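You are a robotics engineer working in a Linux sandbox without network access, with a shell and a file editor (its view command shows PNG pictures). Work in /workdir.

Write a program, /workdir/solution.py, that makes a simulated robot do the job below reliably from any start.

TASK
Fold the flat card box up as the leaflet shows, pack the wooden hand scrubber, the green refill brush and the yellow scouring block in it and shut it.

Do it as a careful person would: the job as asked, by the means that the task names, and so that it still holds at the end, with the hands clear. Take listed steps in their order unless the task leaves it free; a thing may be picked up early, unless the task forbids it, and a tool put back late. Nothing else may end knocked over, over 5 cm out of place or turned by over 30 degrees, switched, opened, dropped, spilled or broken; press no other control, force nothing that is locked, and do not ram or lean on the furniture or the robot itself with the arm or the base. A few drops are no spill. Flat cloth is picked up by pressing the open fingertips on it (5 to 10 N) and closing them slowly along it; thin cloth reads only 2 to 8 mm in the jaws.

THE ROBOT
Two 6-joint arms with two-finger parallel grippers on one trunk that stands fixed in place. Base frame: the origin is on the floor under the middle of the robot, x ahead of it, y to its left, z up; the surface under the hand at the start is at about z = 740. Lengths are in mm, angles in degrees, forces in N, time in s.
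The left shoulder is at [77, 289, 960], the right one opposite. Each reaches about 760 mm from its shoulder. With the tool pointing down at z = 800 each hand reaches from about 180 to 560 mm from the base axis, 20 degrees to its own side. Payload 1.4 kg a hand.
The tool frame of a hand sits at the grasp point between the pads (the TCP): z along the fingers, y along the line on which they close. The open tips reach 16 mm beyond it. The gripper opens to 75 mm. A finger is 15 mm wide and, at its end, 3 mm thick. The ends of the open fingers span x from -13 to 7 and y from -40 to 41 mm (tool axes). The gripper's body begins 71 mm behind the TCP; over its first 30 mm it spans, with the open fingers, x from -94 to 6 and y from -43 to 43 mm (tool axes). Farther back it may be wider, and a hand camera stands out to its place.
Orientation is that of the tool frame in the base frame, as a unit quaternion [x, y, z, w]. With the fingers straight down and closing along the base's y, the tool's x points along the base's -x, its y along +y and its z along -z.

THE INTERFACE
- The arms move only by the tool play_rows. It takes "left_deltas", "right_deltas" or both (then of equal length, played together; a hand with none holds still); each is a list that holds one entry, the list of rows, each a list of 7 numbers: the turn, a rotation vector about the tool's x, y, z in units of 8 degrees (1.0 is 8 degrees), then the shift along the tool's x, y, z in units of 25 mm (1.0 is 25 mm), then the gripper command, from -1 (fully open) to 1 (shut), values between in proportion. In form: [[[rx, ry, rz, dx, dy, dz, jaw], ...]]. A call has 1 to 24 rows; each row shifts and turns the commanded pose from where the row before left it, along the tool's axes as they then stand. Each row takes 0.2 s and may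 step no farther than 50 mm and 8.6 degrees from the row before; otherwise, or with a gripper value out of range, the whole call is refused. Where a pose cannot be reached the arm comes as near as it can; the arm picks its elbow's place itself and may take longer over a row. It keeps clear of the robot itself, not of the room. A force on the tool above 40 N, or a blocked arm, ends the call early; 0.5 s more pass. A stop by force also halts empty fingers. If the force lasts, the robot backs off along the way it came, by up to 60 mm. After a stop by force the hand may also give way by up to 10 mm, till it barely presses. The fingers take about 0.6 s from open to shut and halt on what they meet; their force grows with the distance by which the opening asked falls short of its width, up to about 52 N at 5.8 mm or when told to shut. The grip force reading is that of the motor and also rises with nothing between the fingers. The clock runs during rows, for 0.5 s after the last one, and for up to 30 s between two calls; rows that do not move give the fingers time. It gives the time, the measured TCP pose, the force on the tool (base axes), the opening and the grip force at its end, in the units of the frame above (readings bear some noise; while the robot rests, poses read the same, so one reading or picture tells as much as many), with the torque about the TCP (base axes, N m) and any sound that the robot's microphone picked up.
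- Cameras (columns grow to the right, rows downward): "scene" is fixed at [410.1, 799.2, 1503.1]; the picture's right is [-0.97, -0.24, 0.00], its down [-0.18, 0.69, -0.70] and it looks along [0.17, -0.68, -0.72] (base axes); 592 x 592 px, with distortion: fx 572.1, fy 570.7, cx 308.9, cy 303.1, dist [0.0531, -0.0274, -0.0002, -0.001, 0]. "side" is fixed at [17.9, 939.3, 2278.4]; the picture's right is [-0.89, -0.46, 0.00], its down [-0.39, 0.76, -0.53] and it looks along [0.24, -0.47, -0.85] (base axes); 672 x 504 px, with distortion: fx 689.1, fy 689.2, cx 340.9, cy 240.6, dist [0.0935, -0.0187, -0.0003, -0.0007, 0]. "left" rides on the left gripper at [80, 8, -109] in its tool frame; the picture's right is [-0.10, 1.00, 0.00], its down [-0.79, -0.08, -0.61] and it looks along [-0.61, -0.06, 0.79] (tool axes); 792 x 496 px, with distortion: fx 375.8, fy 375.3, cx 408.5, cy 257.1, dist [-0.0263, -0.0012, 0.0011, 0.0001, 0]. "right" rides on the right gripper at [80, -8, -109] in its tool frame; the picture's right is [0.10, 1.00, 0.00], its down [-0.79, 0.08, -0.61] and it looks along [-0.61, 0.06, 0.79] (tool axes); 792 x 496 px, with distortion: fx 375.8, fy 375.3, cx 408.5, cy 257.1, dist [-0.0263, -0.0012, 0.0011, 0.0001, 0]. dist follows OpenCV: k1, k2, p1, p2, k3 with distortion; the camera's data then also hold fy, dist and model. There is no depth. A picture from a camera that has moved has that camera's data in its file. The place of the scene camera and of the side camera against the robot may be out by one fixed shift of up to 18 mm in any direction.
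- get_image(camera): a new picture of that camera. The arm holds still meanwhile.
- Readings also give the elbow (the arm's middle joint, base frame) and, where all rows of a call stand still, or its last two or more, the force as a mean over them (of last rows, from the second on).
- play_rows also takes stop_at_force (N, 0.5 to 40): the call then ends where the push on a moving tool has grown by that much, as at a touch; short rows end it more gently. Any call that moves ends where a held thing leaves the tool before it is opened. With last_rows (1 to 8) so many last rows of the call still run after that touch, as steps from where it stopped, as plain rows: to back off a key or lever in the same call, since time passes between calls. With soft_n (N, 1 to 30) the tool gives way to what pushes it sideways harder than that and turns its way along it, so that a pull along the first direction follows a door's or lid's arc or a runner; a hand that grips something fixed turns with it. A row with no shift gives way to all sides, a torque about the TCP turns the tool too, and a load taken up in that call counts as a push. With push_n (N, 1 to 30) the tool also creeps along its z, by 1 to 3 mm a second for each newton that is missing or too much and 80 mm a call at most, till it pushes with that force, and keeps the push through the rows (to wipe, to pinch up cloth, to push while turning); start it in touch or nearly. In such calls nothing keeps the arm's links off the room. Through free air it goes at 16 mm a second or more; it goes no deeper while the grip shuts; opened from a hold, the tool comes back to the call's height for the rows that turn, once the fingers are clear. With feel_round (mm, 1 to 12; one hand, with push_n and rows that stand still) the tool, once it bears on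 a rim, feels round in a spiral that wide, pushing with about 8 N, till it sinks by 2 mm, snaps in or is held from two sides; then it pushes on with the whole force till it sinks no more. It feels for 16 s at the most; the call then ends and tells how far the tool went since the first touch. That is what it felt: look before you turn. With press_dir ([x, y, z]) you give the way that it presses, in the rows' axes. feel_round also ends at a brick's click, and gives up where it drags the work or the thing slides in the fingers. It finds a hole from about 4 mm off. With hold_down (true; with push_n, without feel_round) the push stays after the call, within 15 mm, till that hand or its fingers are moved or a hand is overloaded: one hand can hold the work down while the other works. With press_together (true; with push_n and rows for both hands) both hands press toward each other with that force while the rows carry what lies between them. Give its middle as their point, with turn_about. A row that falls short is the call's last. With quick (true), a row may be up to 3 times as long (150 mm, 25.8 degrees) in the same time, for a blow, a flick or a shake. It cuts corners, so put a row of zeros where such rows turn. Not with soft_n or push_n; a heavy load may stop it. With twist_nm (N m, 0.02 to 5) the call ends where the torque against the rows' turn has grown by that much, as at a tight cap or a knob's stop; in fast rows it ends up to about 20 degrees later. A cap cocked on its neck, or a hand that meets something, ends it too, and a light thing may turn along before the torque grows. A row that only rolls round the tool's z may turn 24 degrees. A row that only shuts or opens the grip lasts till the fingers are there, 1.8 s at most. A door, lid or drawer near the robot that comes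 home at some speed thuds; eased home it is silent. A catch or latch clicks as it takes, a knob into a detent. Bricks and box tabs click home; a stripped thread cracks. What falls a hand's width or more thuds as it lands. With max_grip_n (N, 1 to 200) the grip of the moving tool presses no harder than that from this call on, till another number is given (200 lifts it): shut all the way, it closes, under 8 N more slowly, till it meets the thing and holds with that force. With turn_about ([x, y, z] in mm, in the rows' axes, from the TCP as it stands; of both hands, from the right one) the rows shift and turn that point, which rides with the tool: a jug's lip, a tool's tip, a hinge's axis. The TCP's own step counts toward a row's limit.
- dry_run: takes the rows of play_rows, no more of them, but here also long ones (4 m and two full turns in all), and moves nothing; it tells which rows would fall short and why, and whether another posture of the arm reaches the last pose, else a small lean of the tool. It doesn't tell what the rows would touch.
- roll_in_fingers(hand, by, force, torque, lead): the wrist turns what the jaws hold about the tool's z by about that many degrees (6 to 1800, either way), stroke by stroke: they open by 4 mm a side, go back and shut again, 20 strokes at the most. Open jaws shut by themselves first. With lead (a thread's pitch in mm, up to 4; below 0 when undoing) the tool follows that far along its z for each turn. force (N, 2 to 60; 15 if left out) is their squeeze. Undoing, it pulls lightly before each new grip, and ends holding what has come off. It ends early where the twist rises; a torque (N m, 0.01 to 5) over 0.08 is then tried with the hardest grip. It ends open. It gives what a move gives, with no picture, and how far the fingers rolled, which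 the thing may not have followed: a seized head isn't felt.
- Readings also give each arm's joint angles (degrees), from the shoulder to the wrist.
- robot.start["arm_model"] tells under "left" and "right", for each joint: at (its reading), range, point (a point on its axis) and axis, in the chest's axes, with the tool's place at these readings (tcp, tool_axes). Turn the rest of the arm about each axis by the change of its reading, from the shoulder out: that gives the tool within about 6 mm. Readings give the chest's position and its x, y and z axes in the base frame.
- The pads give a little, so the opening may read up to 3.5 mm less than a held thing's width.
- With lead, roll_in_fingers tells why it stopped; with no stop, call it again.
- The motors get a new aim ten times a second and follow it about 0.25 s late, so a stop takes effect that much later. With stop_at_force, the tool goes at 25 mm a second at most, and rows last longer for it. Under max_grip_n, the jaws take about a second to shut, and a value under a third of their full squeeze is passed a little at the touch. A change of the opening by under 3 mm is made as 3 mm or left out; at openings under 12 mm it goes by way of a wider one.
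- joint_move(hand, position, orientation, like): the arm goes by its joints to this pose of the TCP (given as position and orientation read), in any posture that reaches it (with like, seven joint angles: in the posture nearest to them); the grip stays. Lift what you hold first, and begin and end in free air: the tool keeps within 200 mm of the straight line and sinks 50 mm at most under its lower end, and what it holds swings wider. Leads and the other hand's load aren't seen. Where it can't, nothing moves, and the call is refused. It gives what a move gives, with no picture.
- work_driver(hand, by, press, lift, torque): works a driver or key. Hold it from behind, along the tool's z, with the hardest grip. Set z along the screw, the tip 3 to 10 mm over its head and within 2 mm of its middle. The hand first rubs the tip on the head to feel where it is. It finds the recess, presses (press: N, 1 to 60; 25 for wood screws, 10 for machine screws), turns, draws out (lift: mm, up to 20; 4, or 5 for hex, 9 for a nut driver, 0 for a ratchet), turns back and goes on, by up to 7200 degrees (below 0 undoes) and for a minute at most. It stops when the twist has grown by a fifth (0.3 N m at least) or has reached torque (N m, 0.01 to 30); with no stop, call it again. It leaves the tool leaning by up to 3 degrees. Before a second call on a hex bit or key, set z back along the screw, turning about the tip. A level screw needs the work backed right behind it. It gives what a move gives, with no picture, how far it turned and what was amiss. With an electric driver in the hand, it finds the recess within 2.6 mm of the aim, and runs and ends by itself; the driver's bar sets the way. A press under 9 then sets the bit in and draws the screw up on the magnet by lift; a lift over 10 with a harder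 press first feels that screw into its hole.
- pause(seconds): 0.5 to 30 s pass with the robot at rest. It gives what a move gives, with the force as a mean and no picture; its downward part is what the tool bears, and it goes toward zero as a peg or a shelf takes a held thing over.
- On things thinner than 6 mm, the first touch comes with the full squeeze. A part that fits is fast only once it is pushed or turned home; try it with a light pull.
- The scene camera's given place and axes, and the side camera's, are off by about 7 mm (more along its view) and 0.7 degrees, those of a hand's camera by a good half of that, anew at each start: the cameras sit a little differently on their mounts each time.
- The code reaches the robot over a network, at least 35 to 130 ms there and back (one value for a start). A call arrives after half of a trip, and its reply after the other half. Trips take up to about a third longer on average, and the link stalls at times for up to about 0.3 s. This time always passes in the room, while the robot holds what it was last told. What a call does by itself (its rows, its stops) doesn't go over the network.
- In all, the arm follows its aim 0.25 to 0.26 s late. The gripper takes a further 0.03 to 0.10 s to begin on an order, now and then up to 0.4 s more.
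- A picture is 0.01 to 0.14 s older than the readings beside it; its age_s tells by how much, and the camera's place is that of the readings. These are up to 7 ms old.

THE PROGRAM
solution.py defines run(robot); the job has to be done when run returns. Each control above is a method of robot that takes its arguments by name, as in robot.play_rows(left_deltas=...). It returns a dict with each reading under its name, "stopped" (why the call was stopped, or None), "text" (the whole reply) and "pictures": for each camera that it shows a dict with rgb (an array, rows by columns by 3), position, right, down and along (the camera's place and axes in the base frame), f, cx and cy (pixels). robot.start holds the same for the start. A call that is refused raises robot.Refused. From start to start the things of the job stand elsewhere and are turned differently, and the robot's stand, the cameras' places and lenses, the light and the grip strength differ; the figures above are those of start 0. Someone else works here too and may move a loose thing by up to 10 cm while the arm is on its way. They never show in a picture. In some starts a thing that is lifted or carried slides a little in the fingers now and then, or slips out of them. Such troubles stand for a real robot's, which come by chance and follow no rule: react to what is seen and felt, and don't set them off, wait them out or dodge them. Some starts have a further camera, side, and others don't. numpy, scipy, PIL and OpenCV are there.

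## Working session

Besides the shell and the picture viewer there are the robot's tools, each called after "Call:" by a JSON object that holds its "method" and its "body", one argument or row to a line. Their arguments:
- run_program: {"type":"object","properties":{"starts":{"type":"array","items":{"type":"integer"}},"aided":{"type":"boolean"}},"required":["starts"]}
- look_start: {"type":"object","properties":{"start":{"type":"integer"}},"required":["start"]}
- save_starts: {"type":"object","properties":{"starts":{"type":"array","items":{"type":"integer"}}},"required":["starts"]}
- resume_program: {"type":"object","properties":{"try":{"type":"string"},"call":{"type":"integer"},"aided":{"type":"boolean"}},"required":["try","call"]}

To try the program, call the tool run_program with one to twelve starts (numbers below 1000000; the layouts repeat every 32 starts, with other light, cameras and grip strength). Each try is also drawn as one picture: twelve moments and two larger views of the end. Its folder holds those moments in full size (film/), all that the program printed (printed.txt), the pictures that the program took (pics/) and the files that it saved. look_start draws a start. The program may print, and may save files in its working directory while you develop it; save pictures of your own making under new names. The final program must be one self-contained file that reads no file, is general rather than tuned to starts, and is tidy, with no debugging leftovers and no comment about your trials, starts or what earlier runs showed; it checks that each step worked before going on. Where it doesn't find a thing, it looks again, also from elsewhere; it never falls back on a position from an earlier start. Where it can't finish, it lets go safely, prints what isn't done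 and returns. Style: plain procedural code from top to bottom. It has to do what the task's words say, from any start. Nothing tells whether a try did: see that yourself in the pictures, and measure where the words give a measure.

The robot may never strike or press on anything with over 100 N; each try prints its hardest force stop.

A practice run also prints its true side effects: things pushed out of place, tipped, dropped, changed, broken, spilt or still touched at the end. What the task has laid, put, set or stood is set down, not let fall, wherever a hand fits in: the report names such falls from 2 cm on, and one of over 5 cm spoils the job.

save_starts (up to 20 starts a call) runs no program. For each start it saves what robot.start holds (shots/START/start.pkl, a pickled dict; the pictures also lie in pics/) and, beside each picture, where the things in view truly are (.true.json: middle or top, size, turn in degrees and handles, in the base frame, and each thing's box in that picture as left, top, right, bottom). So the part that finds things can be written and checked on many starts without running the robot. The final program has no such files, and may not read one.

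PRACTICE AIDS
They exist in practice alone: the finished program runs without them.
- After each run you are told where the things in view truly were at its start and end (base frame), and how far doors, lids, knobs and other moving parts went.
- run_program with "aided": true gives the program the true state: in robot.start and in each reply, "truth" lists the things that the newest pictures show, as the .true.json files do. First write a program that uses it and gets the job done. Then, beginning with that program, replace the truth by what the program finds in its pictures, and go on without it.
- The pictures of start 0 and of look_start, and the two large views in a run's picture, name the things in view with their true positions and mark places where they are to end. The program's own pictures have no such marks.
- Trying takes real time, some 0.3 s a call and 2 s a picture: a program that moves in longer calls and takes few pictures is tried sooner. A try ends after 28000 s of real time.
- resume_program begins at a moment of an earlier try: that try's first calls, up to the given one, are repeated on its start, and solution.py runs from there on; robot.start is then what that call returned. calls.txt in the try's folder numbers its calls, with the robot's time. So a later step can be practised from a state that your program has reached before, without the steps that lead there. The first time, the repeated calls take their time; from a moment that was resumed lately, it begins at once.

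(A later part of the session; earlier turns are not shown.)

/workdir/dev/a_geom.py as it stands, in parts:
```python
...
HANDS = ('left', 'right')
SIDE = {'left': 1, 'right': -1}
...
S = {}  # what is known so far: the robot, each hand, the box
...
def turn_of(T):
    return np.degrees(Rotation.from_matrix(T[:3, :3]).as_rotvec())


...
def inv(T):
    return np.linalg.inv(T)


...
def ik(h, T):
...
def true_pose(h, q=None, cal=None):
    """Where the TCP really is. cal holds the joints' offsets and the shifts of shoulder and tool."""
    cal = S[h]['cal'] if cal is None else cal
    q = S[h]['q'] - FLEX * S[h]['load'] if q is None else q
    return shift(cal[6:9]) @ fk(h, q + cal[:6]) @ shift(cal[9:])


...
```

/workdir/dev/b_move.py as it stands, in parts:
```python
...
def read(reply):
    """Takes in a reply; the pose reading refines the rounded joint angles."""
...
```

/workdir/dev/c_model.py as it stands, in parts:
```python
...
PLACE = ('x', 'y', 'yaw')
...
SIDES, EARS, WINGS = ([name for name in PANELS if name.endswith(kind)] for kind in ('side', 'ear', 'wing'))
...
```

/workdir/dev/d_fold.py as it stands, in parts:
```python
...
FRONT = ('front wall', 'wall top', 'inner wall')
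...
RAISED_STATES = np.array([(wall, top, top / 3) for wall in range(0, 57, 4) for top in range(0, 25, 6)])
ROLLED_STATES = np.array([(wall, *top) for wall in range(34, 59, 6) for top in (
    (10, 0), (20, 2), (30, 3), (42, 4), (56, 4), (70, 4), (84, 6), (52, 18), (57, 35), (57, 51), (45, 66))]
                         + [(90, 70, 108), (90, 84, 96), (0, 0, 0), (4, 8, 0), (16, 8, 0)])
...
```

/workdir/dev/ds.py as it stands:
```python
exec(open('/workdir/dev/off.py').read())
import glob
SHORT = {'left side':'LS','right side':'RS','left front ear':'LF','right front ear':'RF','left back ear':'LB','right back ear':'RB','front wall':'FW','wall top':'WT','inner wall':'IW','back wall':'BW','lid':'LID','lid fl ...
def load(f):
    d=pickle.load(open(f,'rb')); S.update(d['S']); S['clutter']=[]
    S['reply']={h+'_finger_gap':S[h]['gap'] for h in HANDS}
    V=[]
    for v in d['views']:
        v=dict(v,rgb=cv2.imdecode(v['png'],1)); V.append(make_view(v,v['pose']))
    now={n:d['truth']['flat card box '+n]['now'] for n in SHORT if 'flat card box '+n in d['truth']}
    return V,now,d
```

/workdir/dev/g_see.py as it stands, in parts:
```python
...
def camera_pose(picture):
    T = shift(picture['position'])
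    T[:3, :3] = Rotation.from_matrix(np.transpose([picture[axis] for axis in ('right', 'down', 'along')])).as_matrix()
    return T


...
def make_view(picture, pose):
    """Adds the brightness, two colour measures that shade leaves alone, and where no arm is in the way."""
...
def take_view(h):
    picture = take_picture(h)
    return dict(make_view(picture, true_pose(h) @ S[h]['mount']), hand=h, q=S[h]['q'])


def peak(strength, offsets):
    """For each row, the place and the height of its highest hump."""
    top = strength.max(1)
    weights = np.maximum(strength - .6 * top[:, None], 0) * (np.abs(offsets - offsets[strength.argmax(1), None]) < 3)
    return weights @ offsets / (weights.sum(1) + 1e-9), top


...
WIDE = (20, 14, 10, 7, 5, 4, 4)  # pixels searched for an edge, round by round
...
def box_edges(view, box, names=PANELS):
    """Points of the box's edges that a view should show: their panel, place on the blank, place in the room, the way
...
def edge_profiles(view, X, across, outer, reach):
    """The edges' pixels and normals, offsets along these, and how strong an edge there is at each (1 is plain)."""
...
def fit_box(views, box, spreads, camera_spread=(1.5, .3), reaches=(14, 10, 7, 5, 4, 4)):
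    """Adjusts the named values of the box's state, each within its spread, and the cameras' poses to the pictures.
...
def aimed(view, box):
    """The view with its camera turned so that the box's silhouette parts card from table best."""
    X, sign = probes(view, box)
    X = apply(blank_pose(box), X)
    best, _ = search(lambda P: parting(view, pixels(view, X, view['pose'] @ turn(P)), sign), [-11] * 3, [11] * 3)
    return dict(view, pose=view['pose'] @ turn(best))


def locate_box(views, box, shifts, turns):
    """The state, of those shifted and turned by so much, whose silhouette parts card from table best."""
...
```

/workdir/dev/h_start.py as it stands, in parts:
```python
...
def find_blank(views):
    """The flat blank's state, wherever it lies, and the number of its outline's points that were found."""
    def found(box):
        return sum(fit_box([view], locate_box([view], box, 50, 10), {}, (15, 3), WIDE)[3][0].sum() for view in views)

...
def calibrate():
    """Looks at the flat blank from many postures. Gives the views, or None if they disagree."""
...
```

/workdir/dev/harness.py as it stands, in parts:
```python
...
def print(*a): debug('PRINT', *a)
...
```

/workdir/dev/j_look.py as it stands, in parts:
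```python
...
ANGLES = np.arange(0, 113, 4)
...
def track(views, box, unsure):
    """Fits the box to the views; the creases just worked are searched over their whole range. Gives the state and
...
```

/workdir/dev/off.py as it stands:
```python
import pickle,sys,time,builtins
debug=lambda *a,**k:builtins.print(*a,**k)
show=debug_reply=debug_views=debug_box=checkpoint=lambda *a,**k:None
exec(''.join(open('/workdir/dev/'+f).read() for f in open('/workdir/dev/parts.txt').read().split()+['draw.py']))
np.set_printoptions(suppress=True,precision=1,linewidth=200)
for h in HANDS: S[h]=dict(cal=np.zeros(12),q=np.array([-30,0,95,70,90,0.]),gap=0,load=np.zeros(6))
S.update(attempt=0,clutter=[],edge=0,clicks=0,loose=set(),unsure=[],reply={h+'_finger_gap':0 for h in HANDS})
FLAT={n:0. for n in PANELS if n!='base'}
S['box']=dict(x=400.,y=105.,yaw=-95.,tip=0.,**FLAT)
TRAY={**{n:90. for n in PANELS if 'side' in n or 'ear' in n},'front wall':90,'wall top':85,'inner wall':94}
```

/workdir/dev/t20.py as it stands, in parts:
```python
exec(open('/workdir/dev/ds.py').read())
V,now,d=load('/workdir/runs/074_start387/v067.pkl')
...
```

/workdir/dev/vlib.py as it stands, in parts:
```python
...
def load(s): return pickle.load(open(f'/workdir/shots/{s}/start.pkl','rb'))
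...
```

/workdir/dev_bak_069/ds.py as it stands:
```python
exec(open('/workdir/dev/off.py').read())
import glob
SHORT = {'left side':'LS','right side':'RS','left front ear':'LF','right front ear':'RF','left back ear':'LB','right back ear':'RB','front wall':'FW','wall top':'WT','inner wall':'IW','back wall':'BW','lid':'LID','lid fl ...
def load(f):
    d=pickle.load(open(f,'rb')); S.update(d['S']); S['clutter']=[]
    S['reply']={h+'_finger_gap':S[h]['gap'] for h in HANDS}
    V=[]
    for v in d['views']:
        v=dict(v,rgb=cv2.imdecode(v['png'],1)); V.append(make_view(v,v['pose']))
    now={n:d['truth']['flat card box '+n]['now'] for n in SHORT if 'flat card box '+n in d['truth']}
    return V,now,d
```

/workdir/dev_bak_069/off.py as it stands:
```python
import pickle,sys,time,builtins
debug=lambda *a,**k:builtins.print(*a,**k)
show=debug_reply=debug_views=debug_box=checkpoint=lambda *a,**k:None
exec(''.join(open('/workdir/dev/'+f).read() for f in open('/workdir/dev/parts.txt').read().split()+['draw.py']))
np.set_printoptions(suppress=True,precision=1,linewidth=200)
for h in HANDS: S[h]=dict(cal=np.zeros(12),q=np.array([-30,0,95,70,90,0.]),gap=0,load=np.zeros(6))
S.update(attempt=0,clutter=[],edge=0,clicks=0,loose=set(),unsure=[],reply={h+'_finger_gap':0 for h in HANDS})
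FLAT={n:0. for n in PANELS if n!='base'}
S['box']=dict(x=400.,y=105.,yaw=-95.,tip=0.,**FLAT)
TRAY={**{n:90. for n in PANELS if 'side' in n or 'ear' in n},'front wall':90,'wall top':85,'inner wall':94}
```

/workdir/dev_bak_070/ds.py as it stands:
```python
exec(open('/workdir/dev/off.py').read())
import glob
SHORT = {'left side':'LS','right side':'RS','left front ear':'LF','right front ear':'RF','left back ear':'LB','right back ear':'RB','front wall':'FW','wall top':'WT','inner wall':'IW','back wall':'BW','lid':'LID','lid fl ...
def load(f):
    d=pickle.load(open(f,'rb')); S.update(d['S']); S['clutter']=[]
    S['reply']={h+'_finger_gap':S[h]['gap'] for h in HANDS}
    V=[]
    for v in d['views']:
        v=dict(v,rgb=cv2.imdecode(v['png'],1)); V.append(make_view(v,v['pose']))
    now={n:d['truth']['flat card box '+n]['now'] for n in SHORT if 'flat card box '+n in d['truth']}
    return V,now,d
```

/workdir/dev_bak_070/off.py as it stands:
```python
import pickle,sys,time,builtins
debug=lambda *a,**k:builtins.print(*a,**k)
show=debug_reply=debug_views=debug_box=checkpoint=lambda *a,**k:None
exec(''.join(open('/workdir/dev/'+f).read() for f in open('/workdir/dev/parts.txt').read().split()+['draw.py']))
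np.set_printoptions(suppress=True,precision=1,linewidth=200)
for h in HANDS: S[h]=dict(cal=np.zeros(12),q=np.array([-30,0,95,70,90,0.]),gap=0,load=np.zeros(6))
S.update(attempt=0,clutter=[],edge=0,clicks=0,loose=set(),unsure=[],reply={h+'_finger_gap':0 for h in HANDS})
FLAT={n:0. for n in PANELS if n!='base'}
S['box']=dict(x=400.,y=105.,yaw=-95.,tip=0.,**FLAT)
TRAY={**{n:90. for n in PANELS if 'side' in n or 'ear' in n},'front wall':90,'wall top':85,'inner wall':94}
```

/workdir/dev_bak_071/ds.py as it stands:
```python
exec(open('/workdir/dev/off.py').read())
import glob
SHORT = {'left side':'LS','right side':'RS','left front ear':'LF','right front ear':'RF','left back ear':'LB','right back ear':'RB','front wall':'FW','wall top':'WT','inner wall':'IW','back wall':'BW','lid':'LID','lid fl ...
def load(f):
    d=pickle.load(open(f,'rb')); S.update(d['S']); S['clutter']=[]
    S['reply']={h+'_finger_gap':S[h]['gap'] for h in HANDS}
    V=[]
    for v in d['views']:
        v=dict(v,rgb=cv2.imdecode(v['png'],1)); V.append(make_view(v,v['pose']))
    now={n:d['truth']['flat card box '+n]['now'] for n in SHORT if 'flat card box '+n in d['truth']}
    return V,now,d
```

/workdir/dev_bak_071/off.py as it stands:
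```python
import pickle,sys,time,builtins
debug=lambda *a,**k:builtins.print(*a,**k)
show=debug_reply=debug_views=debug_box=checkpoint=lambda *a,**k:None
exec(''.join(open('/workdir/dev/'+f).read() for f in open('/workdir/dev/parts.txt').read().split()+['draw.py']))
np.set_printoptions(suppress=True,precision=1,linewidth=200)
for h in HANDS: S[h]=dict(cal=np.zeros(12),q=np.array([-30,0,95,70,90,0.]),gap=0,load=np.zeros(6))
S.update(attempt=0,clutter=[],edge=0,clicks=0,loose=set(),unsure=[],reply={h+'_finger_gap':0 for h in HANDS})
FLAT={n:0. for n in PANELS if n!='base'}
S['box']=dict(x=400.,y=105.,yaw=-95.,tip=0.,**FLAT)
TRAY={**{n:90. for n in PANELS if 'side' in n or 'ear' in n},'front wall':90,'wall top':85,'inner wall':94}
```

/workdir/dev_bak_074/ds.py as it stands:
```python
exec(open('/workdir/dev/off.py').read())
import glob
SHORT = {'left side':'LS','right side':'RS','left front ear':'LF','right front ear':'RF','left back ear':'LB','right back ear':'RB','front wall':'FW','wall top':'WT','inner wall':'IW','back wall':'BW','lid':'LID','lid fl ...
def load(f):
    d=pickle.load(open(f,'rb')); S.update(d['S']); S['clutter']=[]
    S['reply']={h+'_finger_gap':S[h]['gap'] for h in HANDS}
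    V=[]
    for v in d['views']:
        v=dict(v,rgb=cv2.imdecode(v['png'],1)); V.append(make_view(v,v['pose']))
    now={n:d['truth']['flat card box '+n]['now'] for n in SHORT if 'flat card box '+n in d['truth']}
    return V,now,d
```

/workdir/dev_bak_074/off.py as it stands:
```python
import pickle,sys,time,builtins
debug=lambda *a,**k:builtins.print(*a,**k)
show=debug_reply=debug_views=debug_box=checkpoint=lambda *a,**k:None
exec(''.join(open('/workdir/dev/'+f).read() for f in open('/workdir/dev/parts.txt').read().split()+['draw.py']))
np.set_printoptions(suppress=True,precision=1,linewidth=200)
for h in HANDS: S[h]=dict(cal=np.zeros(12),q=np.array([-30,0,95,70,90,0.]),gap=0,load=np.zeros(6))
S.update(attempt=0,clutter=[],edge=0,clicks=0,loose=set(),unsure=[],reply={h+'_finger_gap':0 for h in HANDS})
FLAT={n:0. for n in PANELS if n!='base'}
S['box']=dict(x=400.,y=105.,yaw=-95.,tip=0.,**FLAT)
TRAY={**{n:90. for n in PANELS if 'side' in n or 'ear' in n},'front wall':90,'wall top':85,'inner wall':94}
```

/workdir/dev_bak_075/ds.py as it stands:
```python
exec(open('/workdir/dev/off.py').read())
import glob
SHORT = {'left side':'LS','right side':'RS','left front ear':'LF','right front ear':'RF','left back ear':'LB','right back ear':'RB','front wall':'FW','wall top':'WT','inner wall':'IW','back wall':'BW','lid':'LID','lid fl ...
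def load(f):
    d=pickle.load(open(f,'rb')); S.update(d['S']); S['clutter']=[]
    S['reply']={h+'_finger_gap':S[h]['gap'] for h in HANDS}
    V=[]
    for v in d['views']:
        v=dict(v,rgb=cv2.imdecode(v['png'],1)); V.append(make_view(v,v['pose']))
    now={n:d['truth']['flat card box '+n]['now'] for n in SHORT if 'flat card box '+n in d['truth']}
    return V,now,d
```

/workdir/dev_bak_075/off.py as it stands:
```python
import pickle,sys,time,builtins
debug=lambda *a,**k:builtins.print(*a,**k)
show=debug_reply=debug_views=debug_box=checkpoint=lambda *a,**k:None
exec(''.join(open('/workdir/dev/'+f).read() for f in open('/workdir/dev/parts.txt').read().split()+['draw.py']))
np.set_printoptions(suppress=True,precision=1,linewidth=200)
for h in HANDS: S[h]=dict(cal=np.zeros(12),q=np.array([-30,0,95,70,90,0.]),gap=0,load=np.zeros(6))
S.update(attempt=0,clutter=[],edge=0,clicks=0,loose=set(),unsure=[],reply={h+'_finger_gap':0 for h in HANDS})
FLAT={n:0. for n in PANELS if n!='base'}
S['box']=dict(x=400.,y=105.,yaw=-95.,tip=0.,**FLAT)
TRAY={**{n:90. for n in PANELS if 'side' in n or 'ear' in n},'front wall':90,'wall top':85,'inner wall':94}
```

View /tmp/a.png

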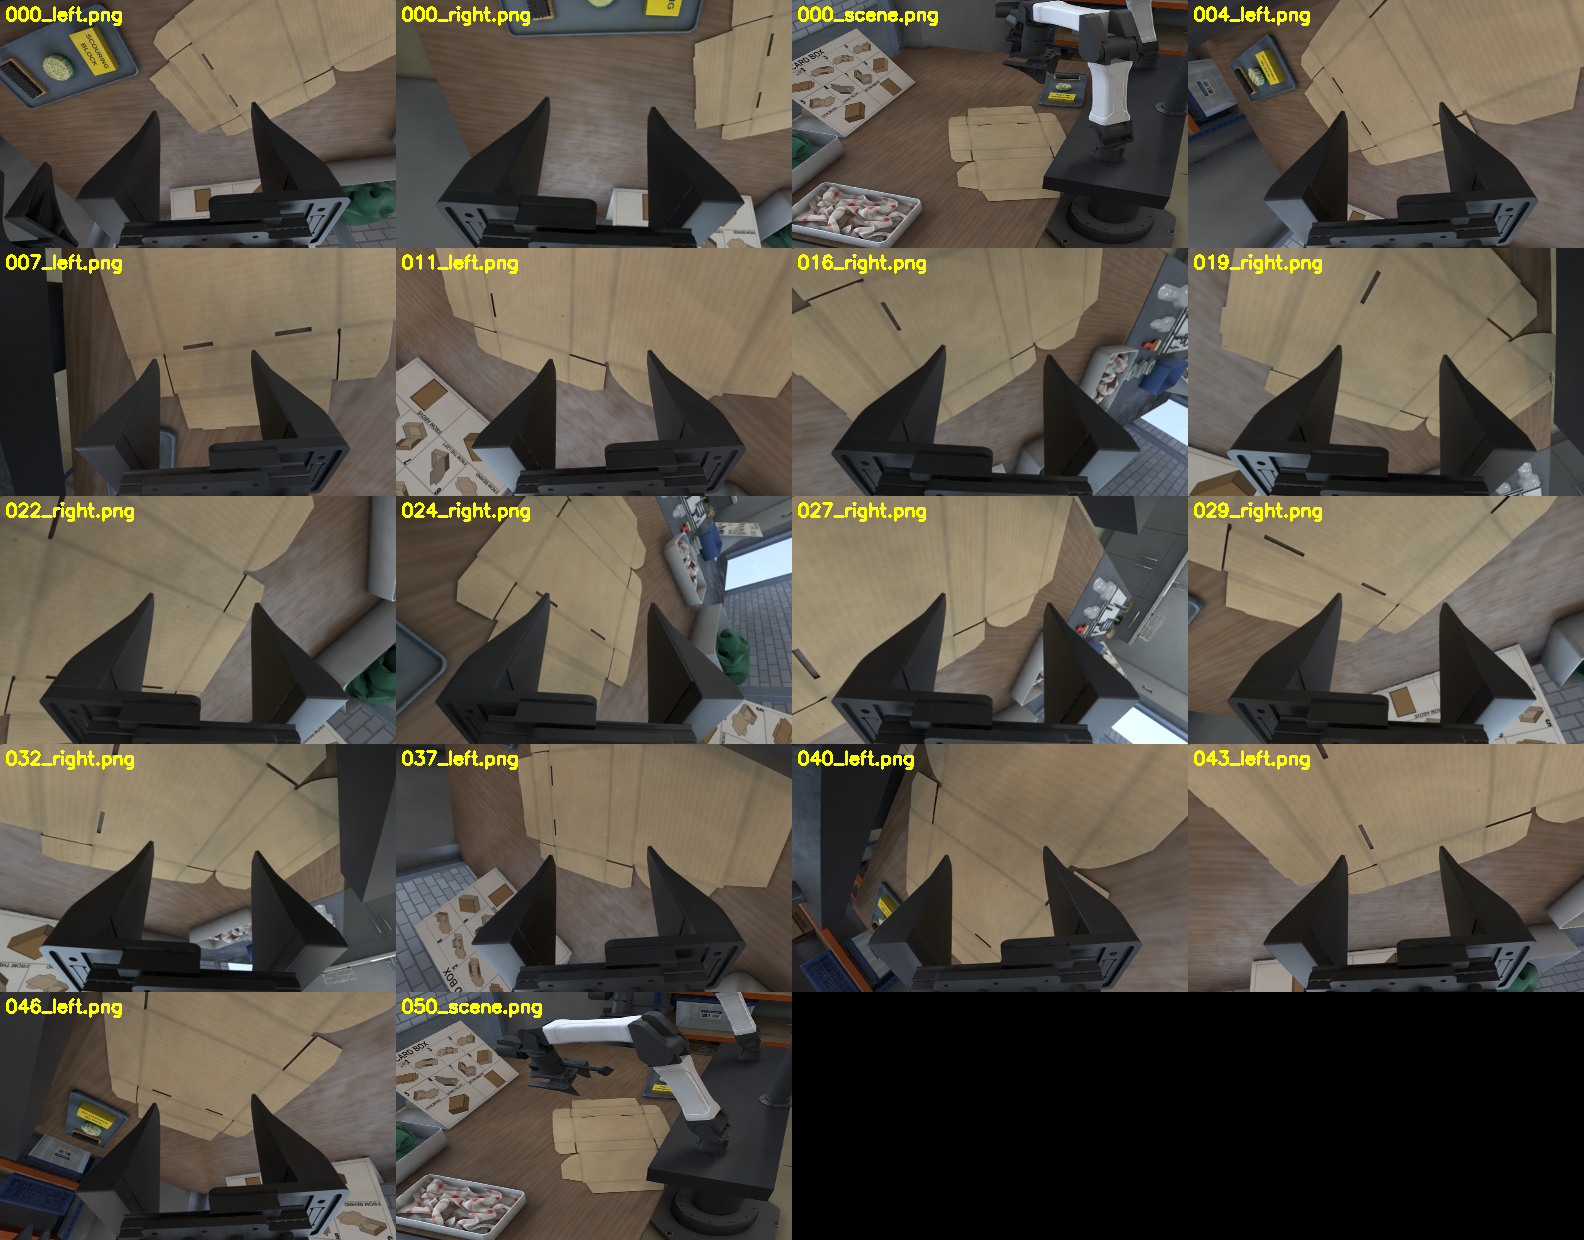

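```bash
cd /workdir/dev; cat > rc.py <<'EOF'
# rc.py RUN : replays the calibration from a run's pictures
exec(open('/workdir/dev/off.py').read())
import glob,json
run=sys.argv[1]
def pic(f):
    d=json.load(open(f[:-4]+'.json')); d['rgb']=cv2.imread(f)[...,::-1].copy(); return d
fs=sorted(glob.glob('/workdir/runs/%s/pics/*.png'%run),key=lambda f:(int(f.split('/')[-1].split('_')[0]),f))
st=pickle.load(open(sorted(glob.glob('/workdir/shots/*/start.pkl'))[0],'rb')); S['reply']=st
M={h:inv(read_pose(h))@camera_pose(st['pictures'][h]) for h in HANDS}
S['reply']={h+'_finger_gap':75 for h in HANDS}; POSE={}
def setq(h,p): POSE[h]=camera_pose(p)@inv(M[h]); S[h]['q']=ik(h,POSE[h])
read_pose=lambda h:POSE[h]
P0={c:pic([f for f in fs if '000_'+c in f][0]) for c in ('scene','left','right')}
for h in HANDS: setq(h,P0[h]); S[h]['mount']=M[h]; S[h]['gap']=75
Q0={h:S[h]['q'] for h in HANDS}
rest=[f for f in fs if '/000_' not in f]
def take_picture(c):
    f=rest.pop(0); assert c in f,(c,f); p=pic(f); print(f[-14:],end='')
    if c in HANDS: setq(c,p)
    return p
travel=viewpoint=lambda *a,**k:None
def park(h): S[h]['q']=np.array([SIDE[h]*-30*0+Q0[h][0]*0,0,95,70,90,0.])
if __name__=='__main__':
  views = [make_view(P0[c], camera_pose(P0[c])) for c in ('scene', 'left')]
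  for _ in range(int(sys.argv[2])):
    S['box'], found = find_blank(views); print('blank',found,[round(S['box'][k]) for k in PLACE])
    views=calibrate(); print('OK' if views else 'REJECTED',[round(S['box'][k]) for k in PLACE], [(inv(M[h])@S[h]['mount'])[:3,3] for h in HANDS], [turn_of(inv(M[h])@S[h]['mount']) for h in HANDS])
    if views: break
    scene = take_picture('scene'); views = [make_view(scene, camera_pose(scene)), take_view('left'), take_view('right')]
EOF
time python3 rc.py 075_start437 2
```

```text
blank 221 [316, 156, 25]
s/004_left.png  cal view left 77 102 [2.  1.6 0.5 0.3 0.4 0.3] mount 0.98
s/007_left.png  cal view left 46 55 [2.3 0.9 1.3 0.4 0.9 0.2] mount 0.97
s/011_left.png  cal view left 66 74 [0.7 0.8 0.5 0.3 0.2 0.2] mount 1.0
/016_right.png  cal view right 63 90 [4.  1.6 0.7 0.5 0.8 0.3] mount 0.98
/019_right.png  cal view right 60 117 [2.1 0.7 0.9 0.2 0.4 0.1] mount 0.98
/022_right.png  cal view right 52 66 [3.  4.2 2.3 1.5 1.1 0.7] mount 0.98
/024_right.png  cal view right 71 165 [1.3 0.7 0.5 0.1 0.3 0.2] mount 0.9
/027_right.png  cal view right 41 70 [2.8 3.8 8.1 1.1 0.9 0.3] mount 0.95
/029_right.png  cal view right 55 63 [2.  0.6 1.  0.2 0.6 0.2] mount 0.97
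/032_right.png  cal view right 57 113 [1.7 0.7 0.6 0.2 0.3 0.1] mount 0.97
s/037_left.png  cal view left 75 87 [1.8 2.  0.7 0.5 0.4 0.4] mount 1.0
s/040_left.png  cal view left 37 60 [1.8 0.9 1.9 0.7 0.5 0.3] mount 0.98
s/043_left.png  cal view left 48 63 [4.1 1.2 1.6 0.6 1.2 0.1] mount 1.0
s/046_left.png  cal view left 67 96 [2.  1.2 0.5 0.2 0.4 0.4] mount 0.97
cal [ 0.1 -0.2  0.7 -1.5  1.5 -1.6  0.4 -3.5  2.7 -0.3 -0.4  1. ] [ 0.1  0.3  0.2  0.   1.7 -1.4 -0.4  3.5 -0.6 -0.1  0.4 -0.5] 9 [0.9 1.5 0.7 0.6 3.3 1.8 0.7 1.9 1.3]
REJECTED [329, 162, 26] [array([-1.9,  0.1, -4.2]), array([-1.3,  2. ,  6.3])] [array([0.2, 0.2, 0.3]), array([-0.1,  0.2, -0.2])]
/050_scene.pngs/051_left.png/052_right.pngblank 236 [325, 152, 27]
s/056_left.png  cal view left 74 99 [2.8 1.9 1.3 0.4 0.6 0.4] mount 1.0
s/059_left.png  cal view left 52 60 [2.3 0.9 1.3 0.3 0.9 0.2] mount 0.95
s/063_left.png  cal view left 64 73 [0.8 1.2 0.5 0.5 0.3 0.2] mount 1.0
/068_right.png  cal view right 66 90 [3.6 1.6 0.7 0.4 0.7 0.2] mount 1.0
/070_right.png  cal view right 47 112 [1.2 1.  0.5 0.2 0.3 0.2] mount 0.97
/074_right.png  cal view right 53 66 [3.3 3.1 1.2 1.1 1.1 0.6] mount 0.97
/076_right.png  cal view right 82 163 [1.3 0.7 0.5 0.1 0.3 0.2] mount 0.92
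/079_right.png  cal view right 38 63 [2.6 4.5 7.2 1.4 0.8 0.4] mount 0.98
/081_right.png  cal view right 53 63 [2.  1.1 1.  0.4 0.6 0.2] mount 0.98
/084_right.png  cal view right 58 117 [1.5 0.8 0.6 0.2 0.3 0.1] mount 0.98
s/089_left.png  cal view left 73 86 [1.8 1.9 0.7 0.4 0.4 0.3] mount 1.0
s/091_left.png  cal view left 40 61 [1.8 0.8 2.  0.7 0.5 0.3] mount 0.97
s/094_left.png  cal view left 49 62 [3.6 1.3 1.7 0.6 1.1 0.1] mount 1.0
s/096_left.png  cal view left 67 96 [2.2 1.2 0.5 0.2 0.4 0.5] mount 0.97
cal [ 0.2 -0.2  0.7 -1.4  1.4 -1.7  0.3 -2.7  2.3 -0.4 -0.   1.2] [ 0.2  0.2  0.3  0.1  1.7 -1.3 -0.3  2.7 -0.7 -0.8  0.4 -0.5] 9 [1.3 1.7 0.6 0.5 2.5 2.2 0.5 1.1 1.7]
REJECTED [329, 162, 26] [array([-1.9,  0. , -4.2]), array([-1.1,  1.9,  6.2])] [array([0.2, 0.2, 0.3]), array([-0.2,  0.2, -0.2])]
/100_scene.pngs/101_left.png/102_right.png
real	0m34.488s
user	0m33.462s
sys	0m1.050s
```

```bash
cd /workdir; python3 - <<'EOF'
import cv2,glob,numpy as np
fs=sorted(glob.glob('runs/075_start419/pics/*.png'),key=lambda f:int(f.split('/')[-1].split('_')[0]))
print(len(fs),fs[-1])
ns=[518,538,552,586,630,650,701,750,771,824,874,950]
fs=[f for f in fs if int(f.split('/')[-1].split('_')[0]) in ns+[n+1 for n in ns]]
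ims=[cv2.putText(cv2.resize(cv2.imread(f)[:330,130:660],(396,248)),f.split('/')[-1],(5,20),0,.6,(0,255,255),2) for f in fs]
ims+=[ims[0]*0]*(-len(ims)%4)
cv2.imwrite('/tmp/b.png',np.vstack([np.hstack(ims[i:i+4]) for i in range(0,len(ims),4)]))
EOF
```

```text
125 runs/075_start419/pics/1222_right.png
```

View /tmp/b.png

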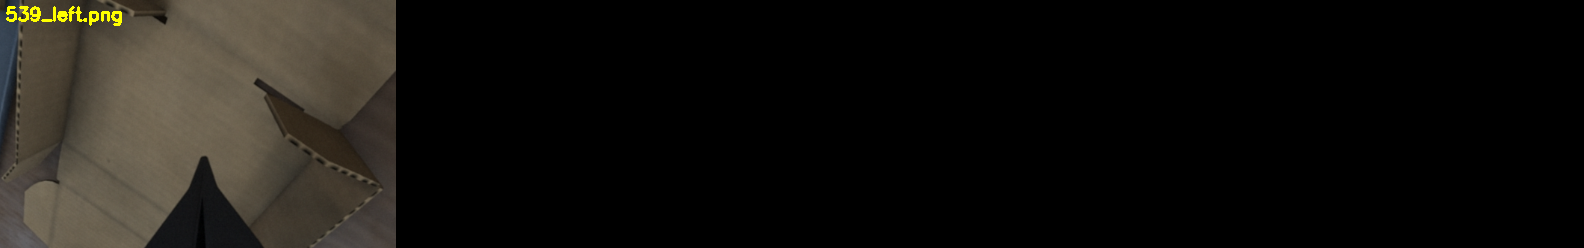

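```bash
cd /workdir; python3 - <<'EOF'
import cv2,glob,numpy as np
fs=sorted(glob.glob('runs/075_start419/pics/*.png'),key=lambda f:int(f.split('/')[-1].split('_')[0]))
fs=[f for f in fs if '/000_' not in f]
calls=[int(l.split()[0]) for l in open('runs/075_start419/calls.txt') if 'get_image' in l]
print(len(fs),len(calls))
ns=[518,538,552,586,630,650,701,750,824,950]
fs=[(c,f) for c,f in zip(calls,fs) if c in ns+[n+1 for n in ns]]
ims=[cv2.putText(cv2.resize(cv2.imread(f)[:330,130:660],(396,248)),'%d '%c+f.split('/')[-1],(5,20),0,.6,(0,255,255),2) for c,f in fs]
ims+=[ims[0]*0]*(-len(ims)%4)
cv2.imwrite('/tmp/b.png',np.vstack([np.hstack(ims[i:i+4]) for i in range(0,len(ims),4)]))
EOF
cd dev; cat > rc2.py <<'EOF'
import sys
sys.argv=['','075_start437','0']
exec(open('rc.py').read())
S['box'].update(x=329,y=162,yaw=26)
S['right']['cal']=np.array([0.1,0.3,0.2,0,1.7,-1.4,-0.4,3.5,-0.6,-0.1,0.4,-0.5]); park('left')
ims=[]
for n in (19,24,27,32):
    p=pic('/workdir/runs/075_start437/pics/%03d_right.png'%n); setq('right',p)
    v=make_view(p,true_pose('right')@M['right'])
    v=aimed(v,S['box'])
    box,(cam,),_,(found,)=fit_box([v],S['box'],{},(15,3),WIDE)
    v['pose']=cam
    _,_,X,ac,outer=box_edges(v,box); at,normal,off,st=edge_profiles(v,X,ac,outer,4); miss,top=peak(st,off)
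    im=p['rgb'][...,::-1].copy()
    for a,m,t in zip(at,miss,top): cv2.circle(im,a.astype(int).tolist(),2,(0,0,255) if t<.5 else (0,255,0) if abs(m)<2 else (255,0,0),-1)
    print(n,found.sum(),len(found),np.percentile(top,[10,30,50,70,90]).round(2).tolist()); ims.append(im)
cv2.imwrite('/tmp/a.png',np.vstack([np.hstack(ims[:2]),np.hstack(ims[2:])]))
EOF
python3 rc2.py
```

```text
121 121
19 60 119 [0.23, 0.43, 0.51, 0.73, 0.96]
24 71 155 [0.28, 0.44, 0.5, 0.59, 0.76]
27 43 72 [0.45, 0.48, 0.53, 0.59, 0.8]
32 59 115 [0.15, 0.33, 0.53, 0.68, 0.95]
```

View /tmp/b.png

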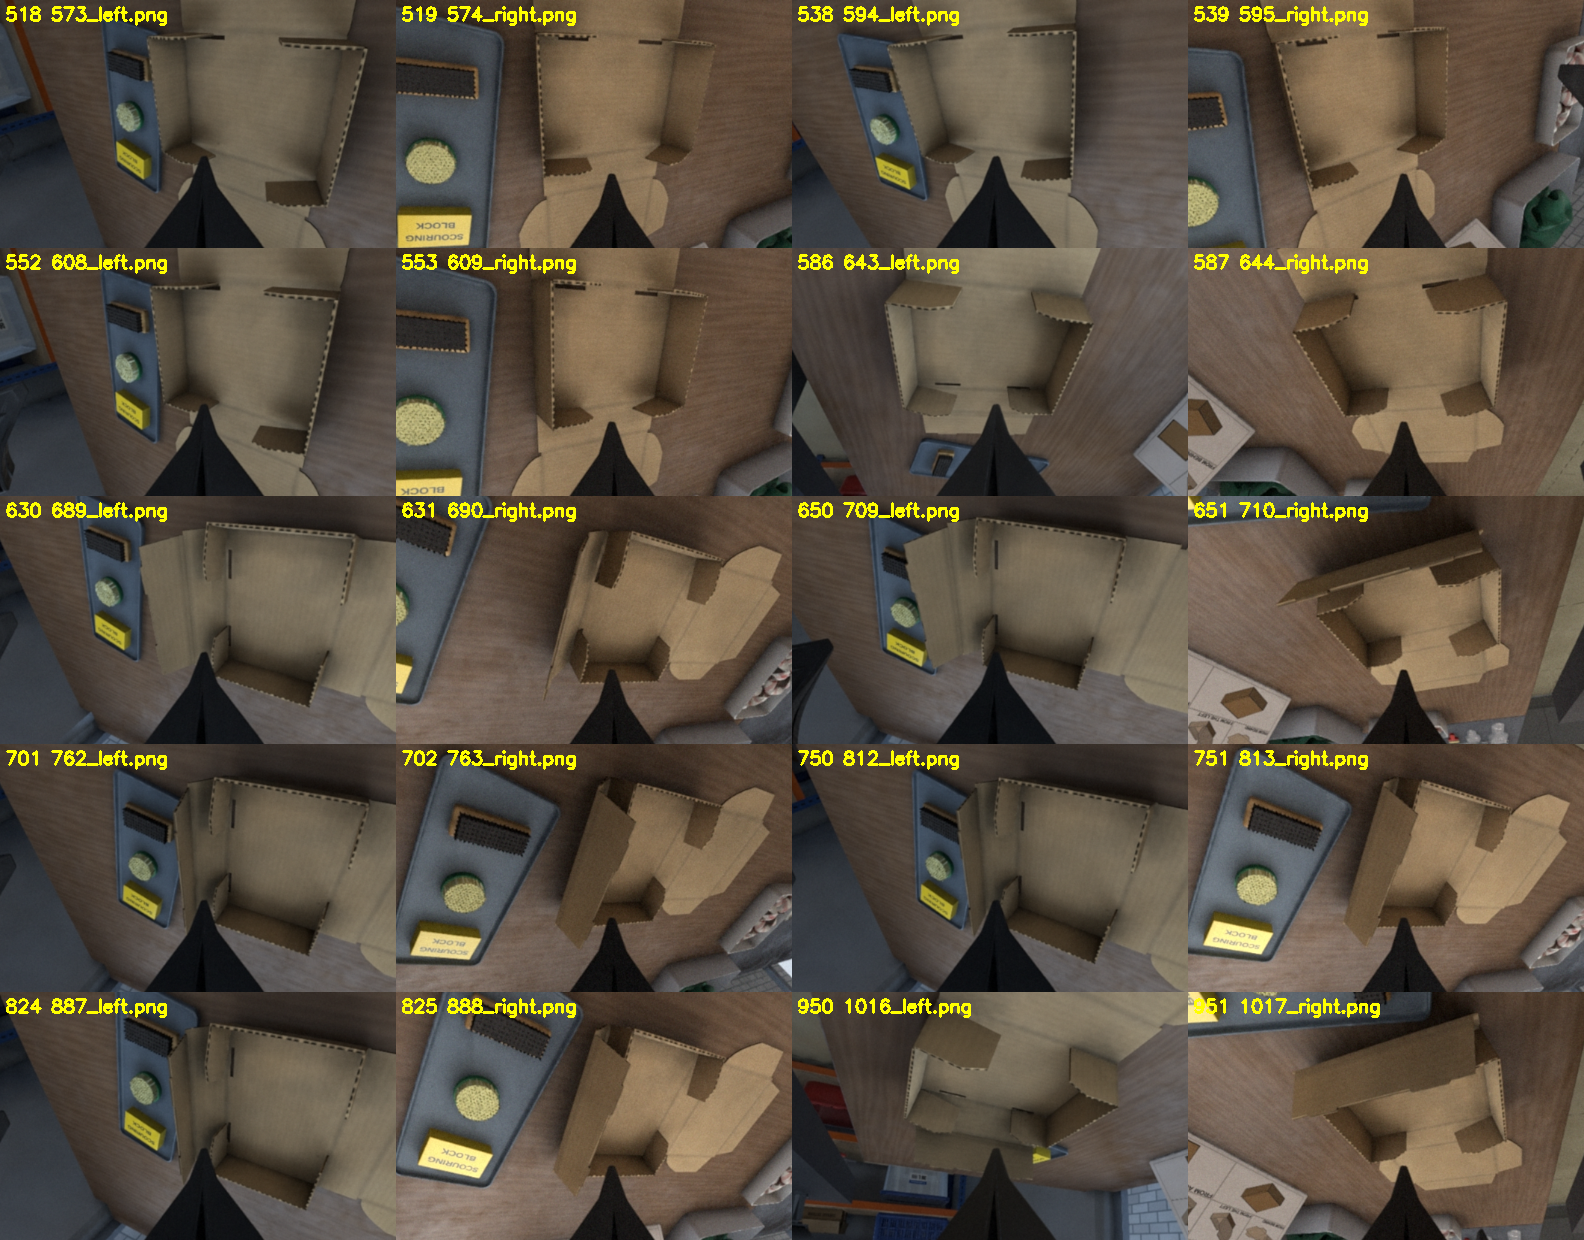

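View /tmp/a.png

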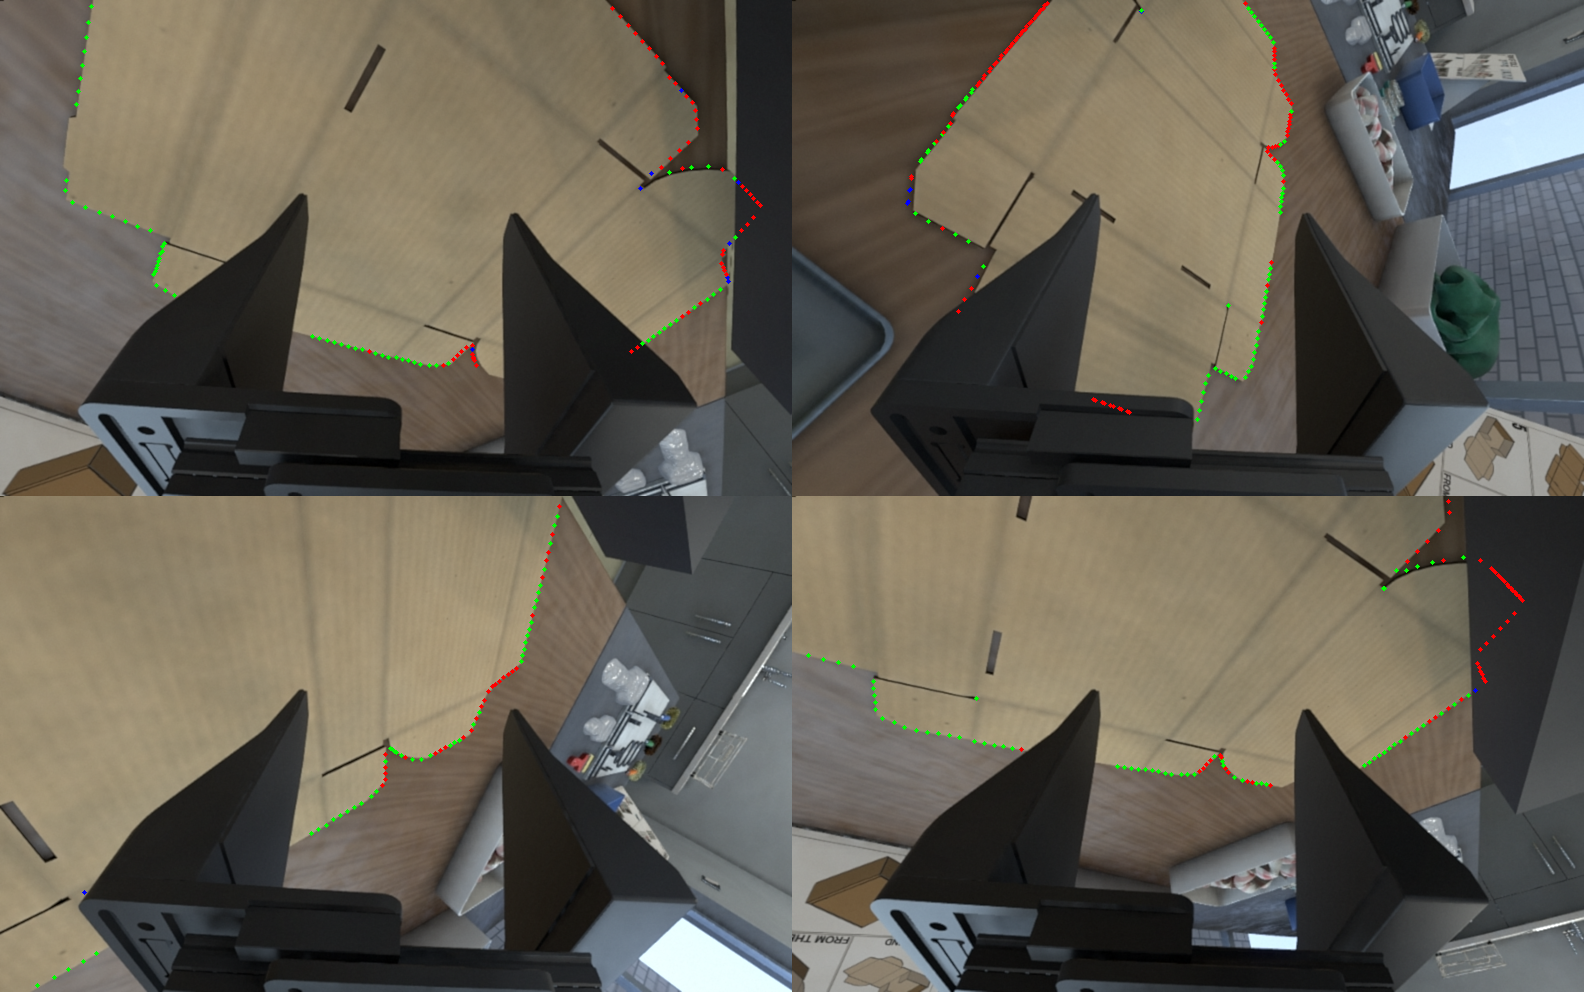

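```bash
cd /workdir/dev; cat > rc3.py <<'EOF'
import sys
sys.argv=['','075_start419','1']
exec(open('rc.py').read())
fs=[f for f in fs if '/000_' not in f]
calls=[int(l.split()[0]) for l in open('/workdir/runs/075_start419/calls.txt') if 'get_image' in l]
F=dict(zip(calls,fs)); ims=[]
for c in [96,151,206,228,292,325,362,386,423,459,482,518,538,552,586,630,650,701]:
    P={h:pic(F[c+i]) for i,h in enumerate(HANDS)}
    S['reply']={h+'_finger_gap':0 for h in HANDS}
    for h in HANDS: setq(h,P[h])
    V=[make_view(P[h],true_pose(h)@S[h]['mount']) for h in HANDS]
    names=list(SIDES)+list(EARS)*(c>300); S['loose']=set(names)
    un=[([n],np.arange(-32,113,4) if n in EARS else ANGLES) for n in names]+[(FRONT,RAISED_STATES if c<700 else ROLLED_STATES)]*(c>600)
    G=[S['box'],locate_box(V,S['box'],125,40)]
    if c in (586,): G.append(locate_box(V,dict(S['box'],yaw=0),125,40))
    box,share=max((track(V,g,un) for g in G),key=second); box,share=track(V,box,un); S['box']=box
    print(c,'%.2f'%share,[round(box[k]) for k in PLACE],[round(box[n]) for n in names],flush=True)
EOF
cat > rc4.py <<'EOF'
exec(open('/workdir/dev/ds.py').read())
for r in sorted(glob.glob('/workdir/runs/07[014]_start*')):
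    out={h:[] for h in HANDS}
    for f in sorted(glob.glob(r+'/v*.pkl'))[:9]:
        V,now,d=load(f)
        if len(V)<2: continue
        box,cams,_,found=fit_box(V,{**S['box'],**now},dict(x=12,y=12,yaw=5),reaches=(14,7,4))
        for v,cam in zip(V,cams):
            v['pose']=cam; _,_,X,ac,outer=box_edges(v,box); out[v['hand']].append(np.percentile(edge_profiles(v,X,ac,outer,3)[3].max(1)[outer],60))
        if len(out['left'])>1: break
    print(r[-12:],[round(float(np.max(o)),2) for o in out.values() if o],end='; ',flush=True)
EOF
export OPENBLAS_NUM_THREADS=1; (timeout 170 python3 rc3.py | tail -21 > /tmp/r3.txt & timeout 100 python3 rc4.py > /tmp/r4.txt; wait); cat /tmp/r3.txt /tmp/r4.txt; echo; cd ..; for f in runs/07[014]_start*/log.txt; do for k in 1 3; do grep -B40 "CHECKPOINT $k" $f | grep " look " | tail -1 | grep -o "LS=[^ ]* RS=[^ ]*" | tr '\n' '|'; done; echo -n "  "; done
```

```text
s/053_left.png  cal view left 71 91 [1.8 0.7 0.5 0.2 0.4 0.1] mount 0.82
cal [-0.1 -0.2  0.6  0.9  2.4  0.8  2.7 -1.8  0.6 -0.8  0.6  0.7] [ 0.   0.1  0.4 -0.9 -0.9  1.2 -2.7  1.8 -1.1 -0.4  0.3 -0.1] 13 [1.4 1.5 0.8 1.1 1.4 1.2 1.5 2.9 0.9 0.9 0.4 1.5 1.1]
OK [427, 236, -43] [array([ 0.6,  1. , -6.1]), array([-3.8, -6.5, -5.9])] [array([-0.3, -0.2, -0.2]), array([ 0.2, -0.1, -0.1])]
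96 0.87 [429, 236, -44] [1, 0]
151 0.86 [431, 238, -44] [1, 0]
206 0.88 [443, 231, -52] [74, 0]
228 0.82 [401, 178, -79] [72, 3]
292 0.75 [400, 175, -79] [74, 90]
325 0.86 [399, 175, -80] [64, 89, 7, 87, -27, -24]
362 0.84 [401, 175, -79] [64, 80, 1, 87, 87, -24]
386 0.84 [403, 118, -95] [75, 81, -1, 88, 86, -24]
423 0.78 [403, 118, -95] [62, 81, 80, 89, 86, -25]
459 0.84 [403, 118, -95] [60, 82, 88, 87, 87, -25]
482 0.81 [399, 122, -95] [61, 88, 89, 87, 91, -24]
518 0.87 [401, 120, -94] [60, 76, 89, 87, 89, 92]
538 0.86 [399, 121, -95] [76, 77, 86, 88, 89, 92]
552 0.86 [399, 121, -95] [78, 89, 88, 86, 91, 93]
586 0.89 [418, 199, 0] [75, 93, 89, 84, 91, 91]
630 0.80 [417, 199, 1] [74, 94, 83, 89, 89, 92]
650 0.73 [375, 130, 0] [74, 96, 79, 100, 83, 100]
701 0.55 [377, 130, 0] [73, 95, 22, 108, 80, 102]
070_start320 [0.88, 0.85]; 070_start321 [0.9, 0.95]; 070_start324 [0.88, 0.93]; 070_start325 [0.84, 0.84]; 070_start328 [0.9, 0.92]; 070_start334 [1.01, 0.99]; 070_start337 [0.91, 0.94]; 070_start340 [0.95, 0.9]; 070_start342 [0.91, 0.93]; 070_start343 [0.96, 0.87]; 070_start344 [0.88, 0.94]; 070_start351 [0.93, 0.85]; 071_start322 [0.86, 0.87]; 071_start323 [0.94, 0.95]; 071_start327 [0.75, 0.9]; 071_start329 [0.96, 0.95]; 071_start335 [0.81, 0.94]; 071_start336 [0.9, 0.89]; 071_start337 [0.88, 0.97]; 071_start338 [0.68, 0.72]; 071_start344 [0.87, 0.96]; 071_start346 [0.95, 0.8]; 071_start347 [0.87, 0.95]; 071_start369 [0.91, 0.88]; 074_start347 [0.86, 0.87]; 074_start387 [0.88, 0.92]; 074_start389 [0.89, 0.99]; 074_start391 [0.9, 0.92]; 074_start396 [0.87, 0.93]; 074_start397 [0.83, 1.01]; 074_start401 [0.88, 0.88]; 074_start403 [0.91, 0.82]; 074_start405 [0.77, 0.79]; 074_start409 [0.87, 0.87]; 074_start413 [0.94, 0.87]; 074_start414 []; 
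LS=90 RS=90|LS=91 RS=90|  LS=90 RS=90|LS=86 RS=86(89)|  LS=90 RS=90|LS=89 RS=89|  LS=90 RS=90|LS=88 RS=88|  LS=90 RS=90|LS=90 RS=91|  LS=90 RS=90|LS=92 RS=90|  LS=88 RS=86|LS=87 RS=88|  LS=90 RS=90|LS=90 RS=89|  LS=90 RS=90|LS=85 RS=89|  LS=90 RS=90|LS=87 RS=87|  LS=88 RS=87|LS=89 RS=88|  LS=90 RS=90|LS=86 RS=86|  LS=90 RS=88|LS=90 RS=88|  LS=86 RS=90|LS=88 RS=93|  LS=89 RS=89|LS=91 RS=92|  LS=90 RS=91|LS=91 RS=90|  LS=89 RS=86|LS=90 RS=88|  LS=88 RS=86(89)|LS=89 RS=91|  LS=87 RS=86(89)|LS=86 RS=89|  LS=89 RS=84|LS=90 RS=87|  LS=87 RS=88|LS=89 RS=90|  LS=91 RS=89|LS=92 RS=92|  LS=87 RS=88|LS=88 RS=90|  LS=90 RS=87|LS=90 RS=91|  LS=85 RS=89|LS=86 RS=91|  LS=88 RS=90|LS=89 RS=89|  LS=86 RS=87(90)|LS=85 RS=91|  LS=86 RS=90|LS=87 RS=91|  LS=89 RS=89|LS=91 RS=91|  LS=90 RS=86|LS=90 RS=86|  LS=87 RS=87(89)|LS=86 RS=91|  LS=83 RS=88|LS=84 RS=86|  LS=91 RS=85|LS=92 RS=86|  LS=89 RS=86|LS=89 RS=87|  LS=88 RS=87|LS=90 RS=89|    
```

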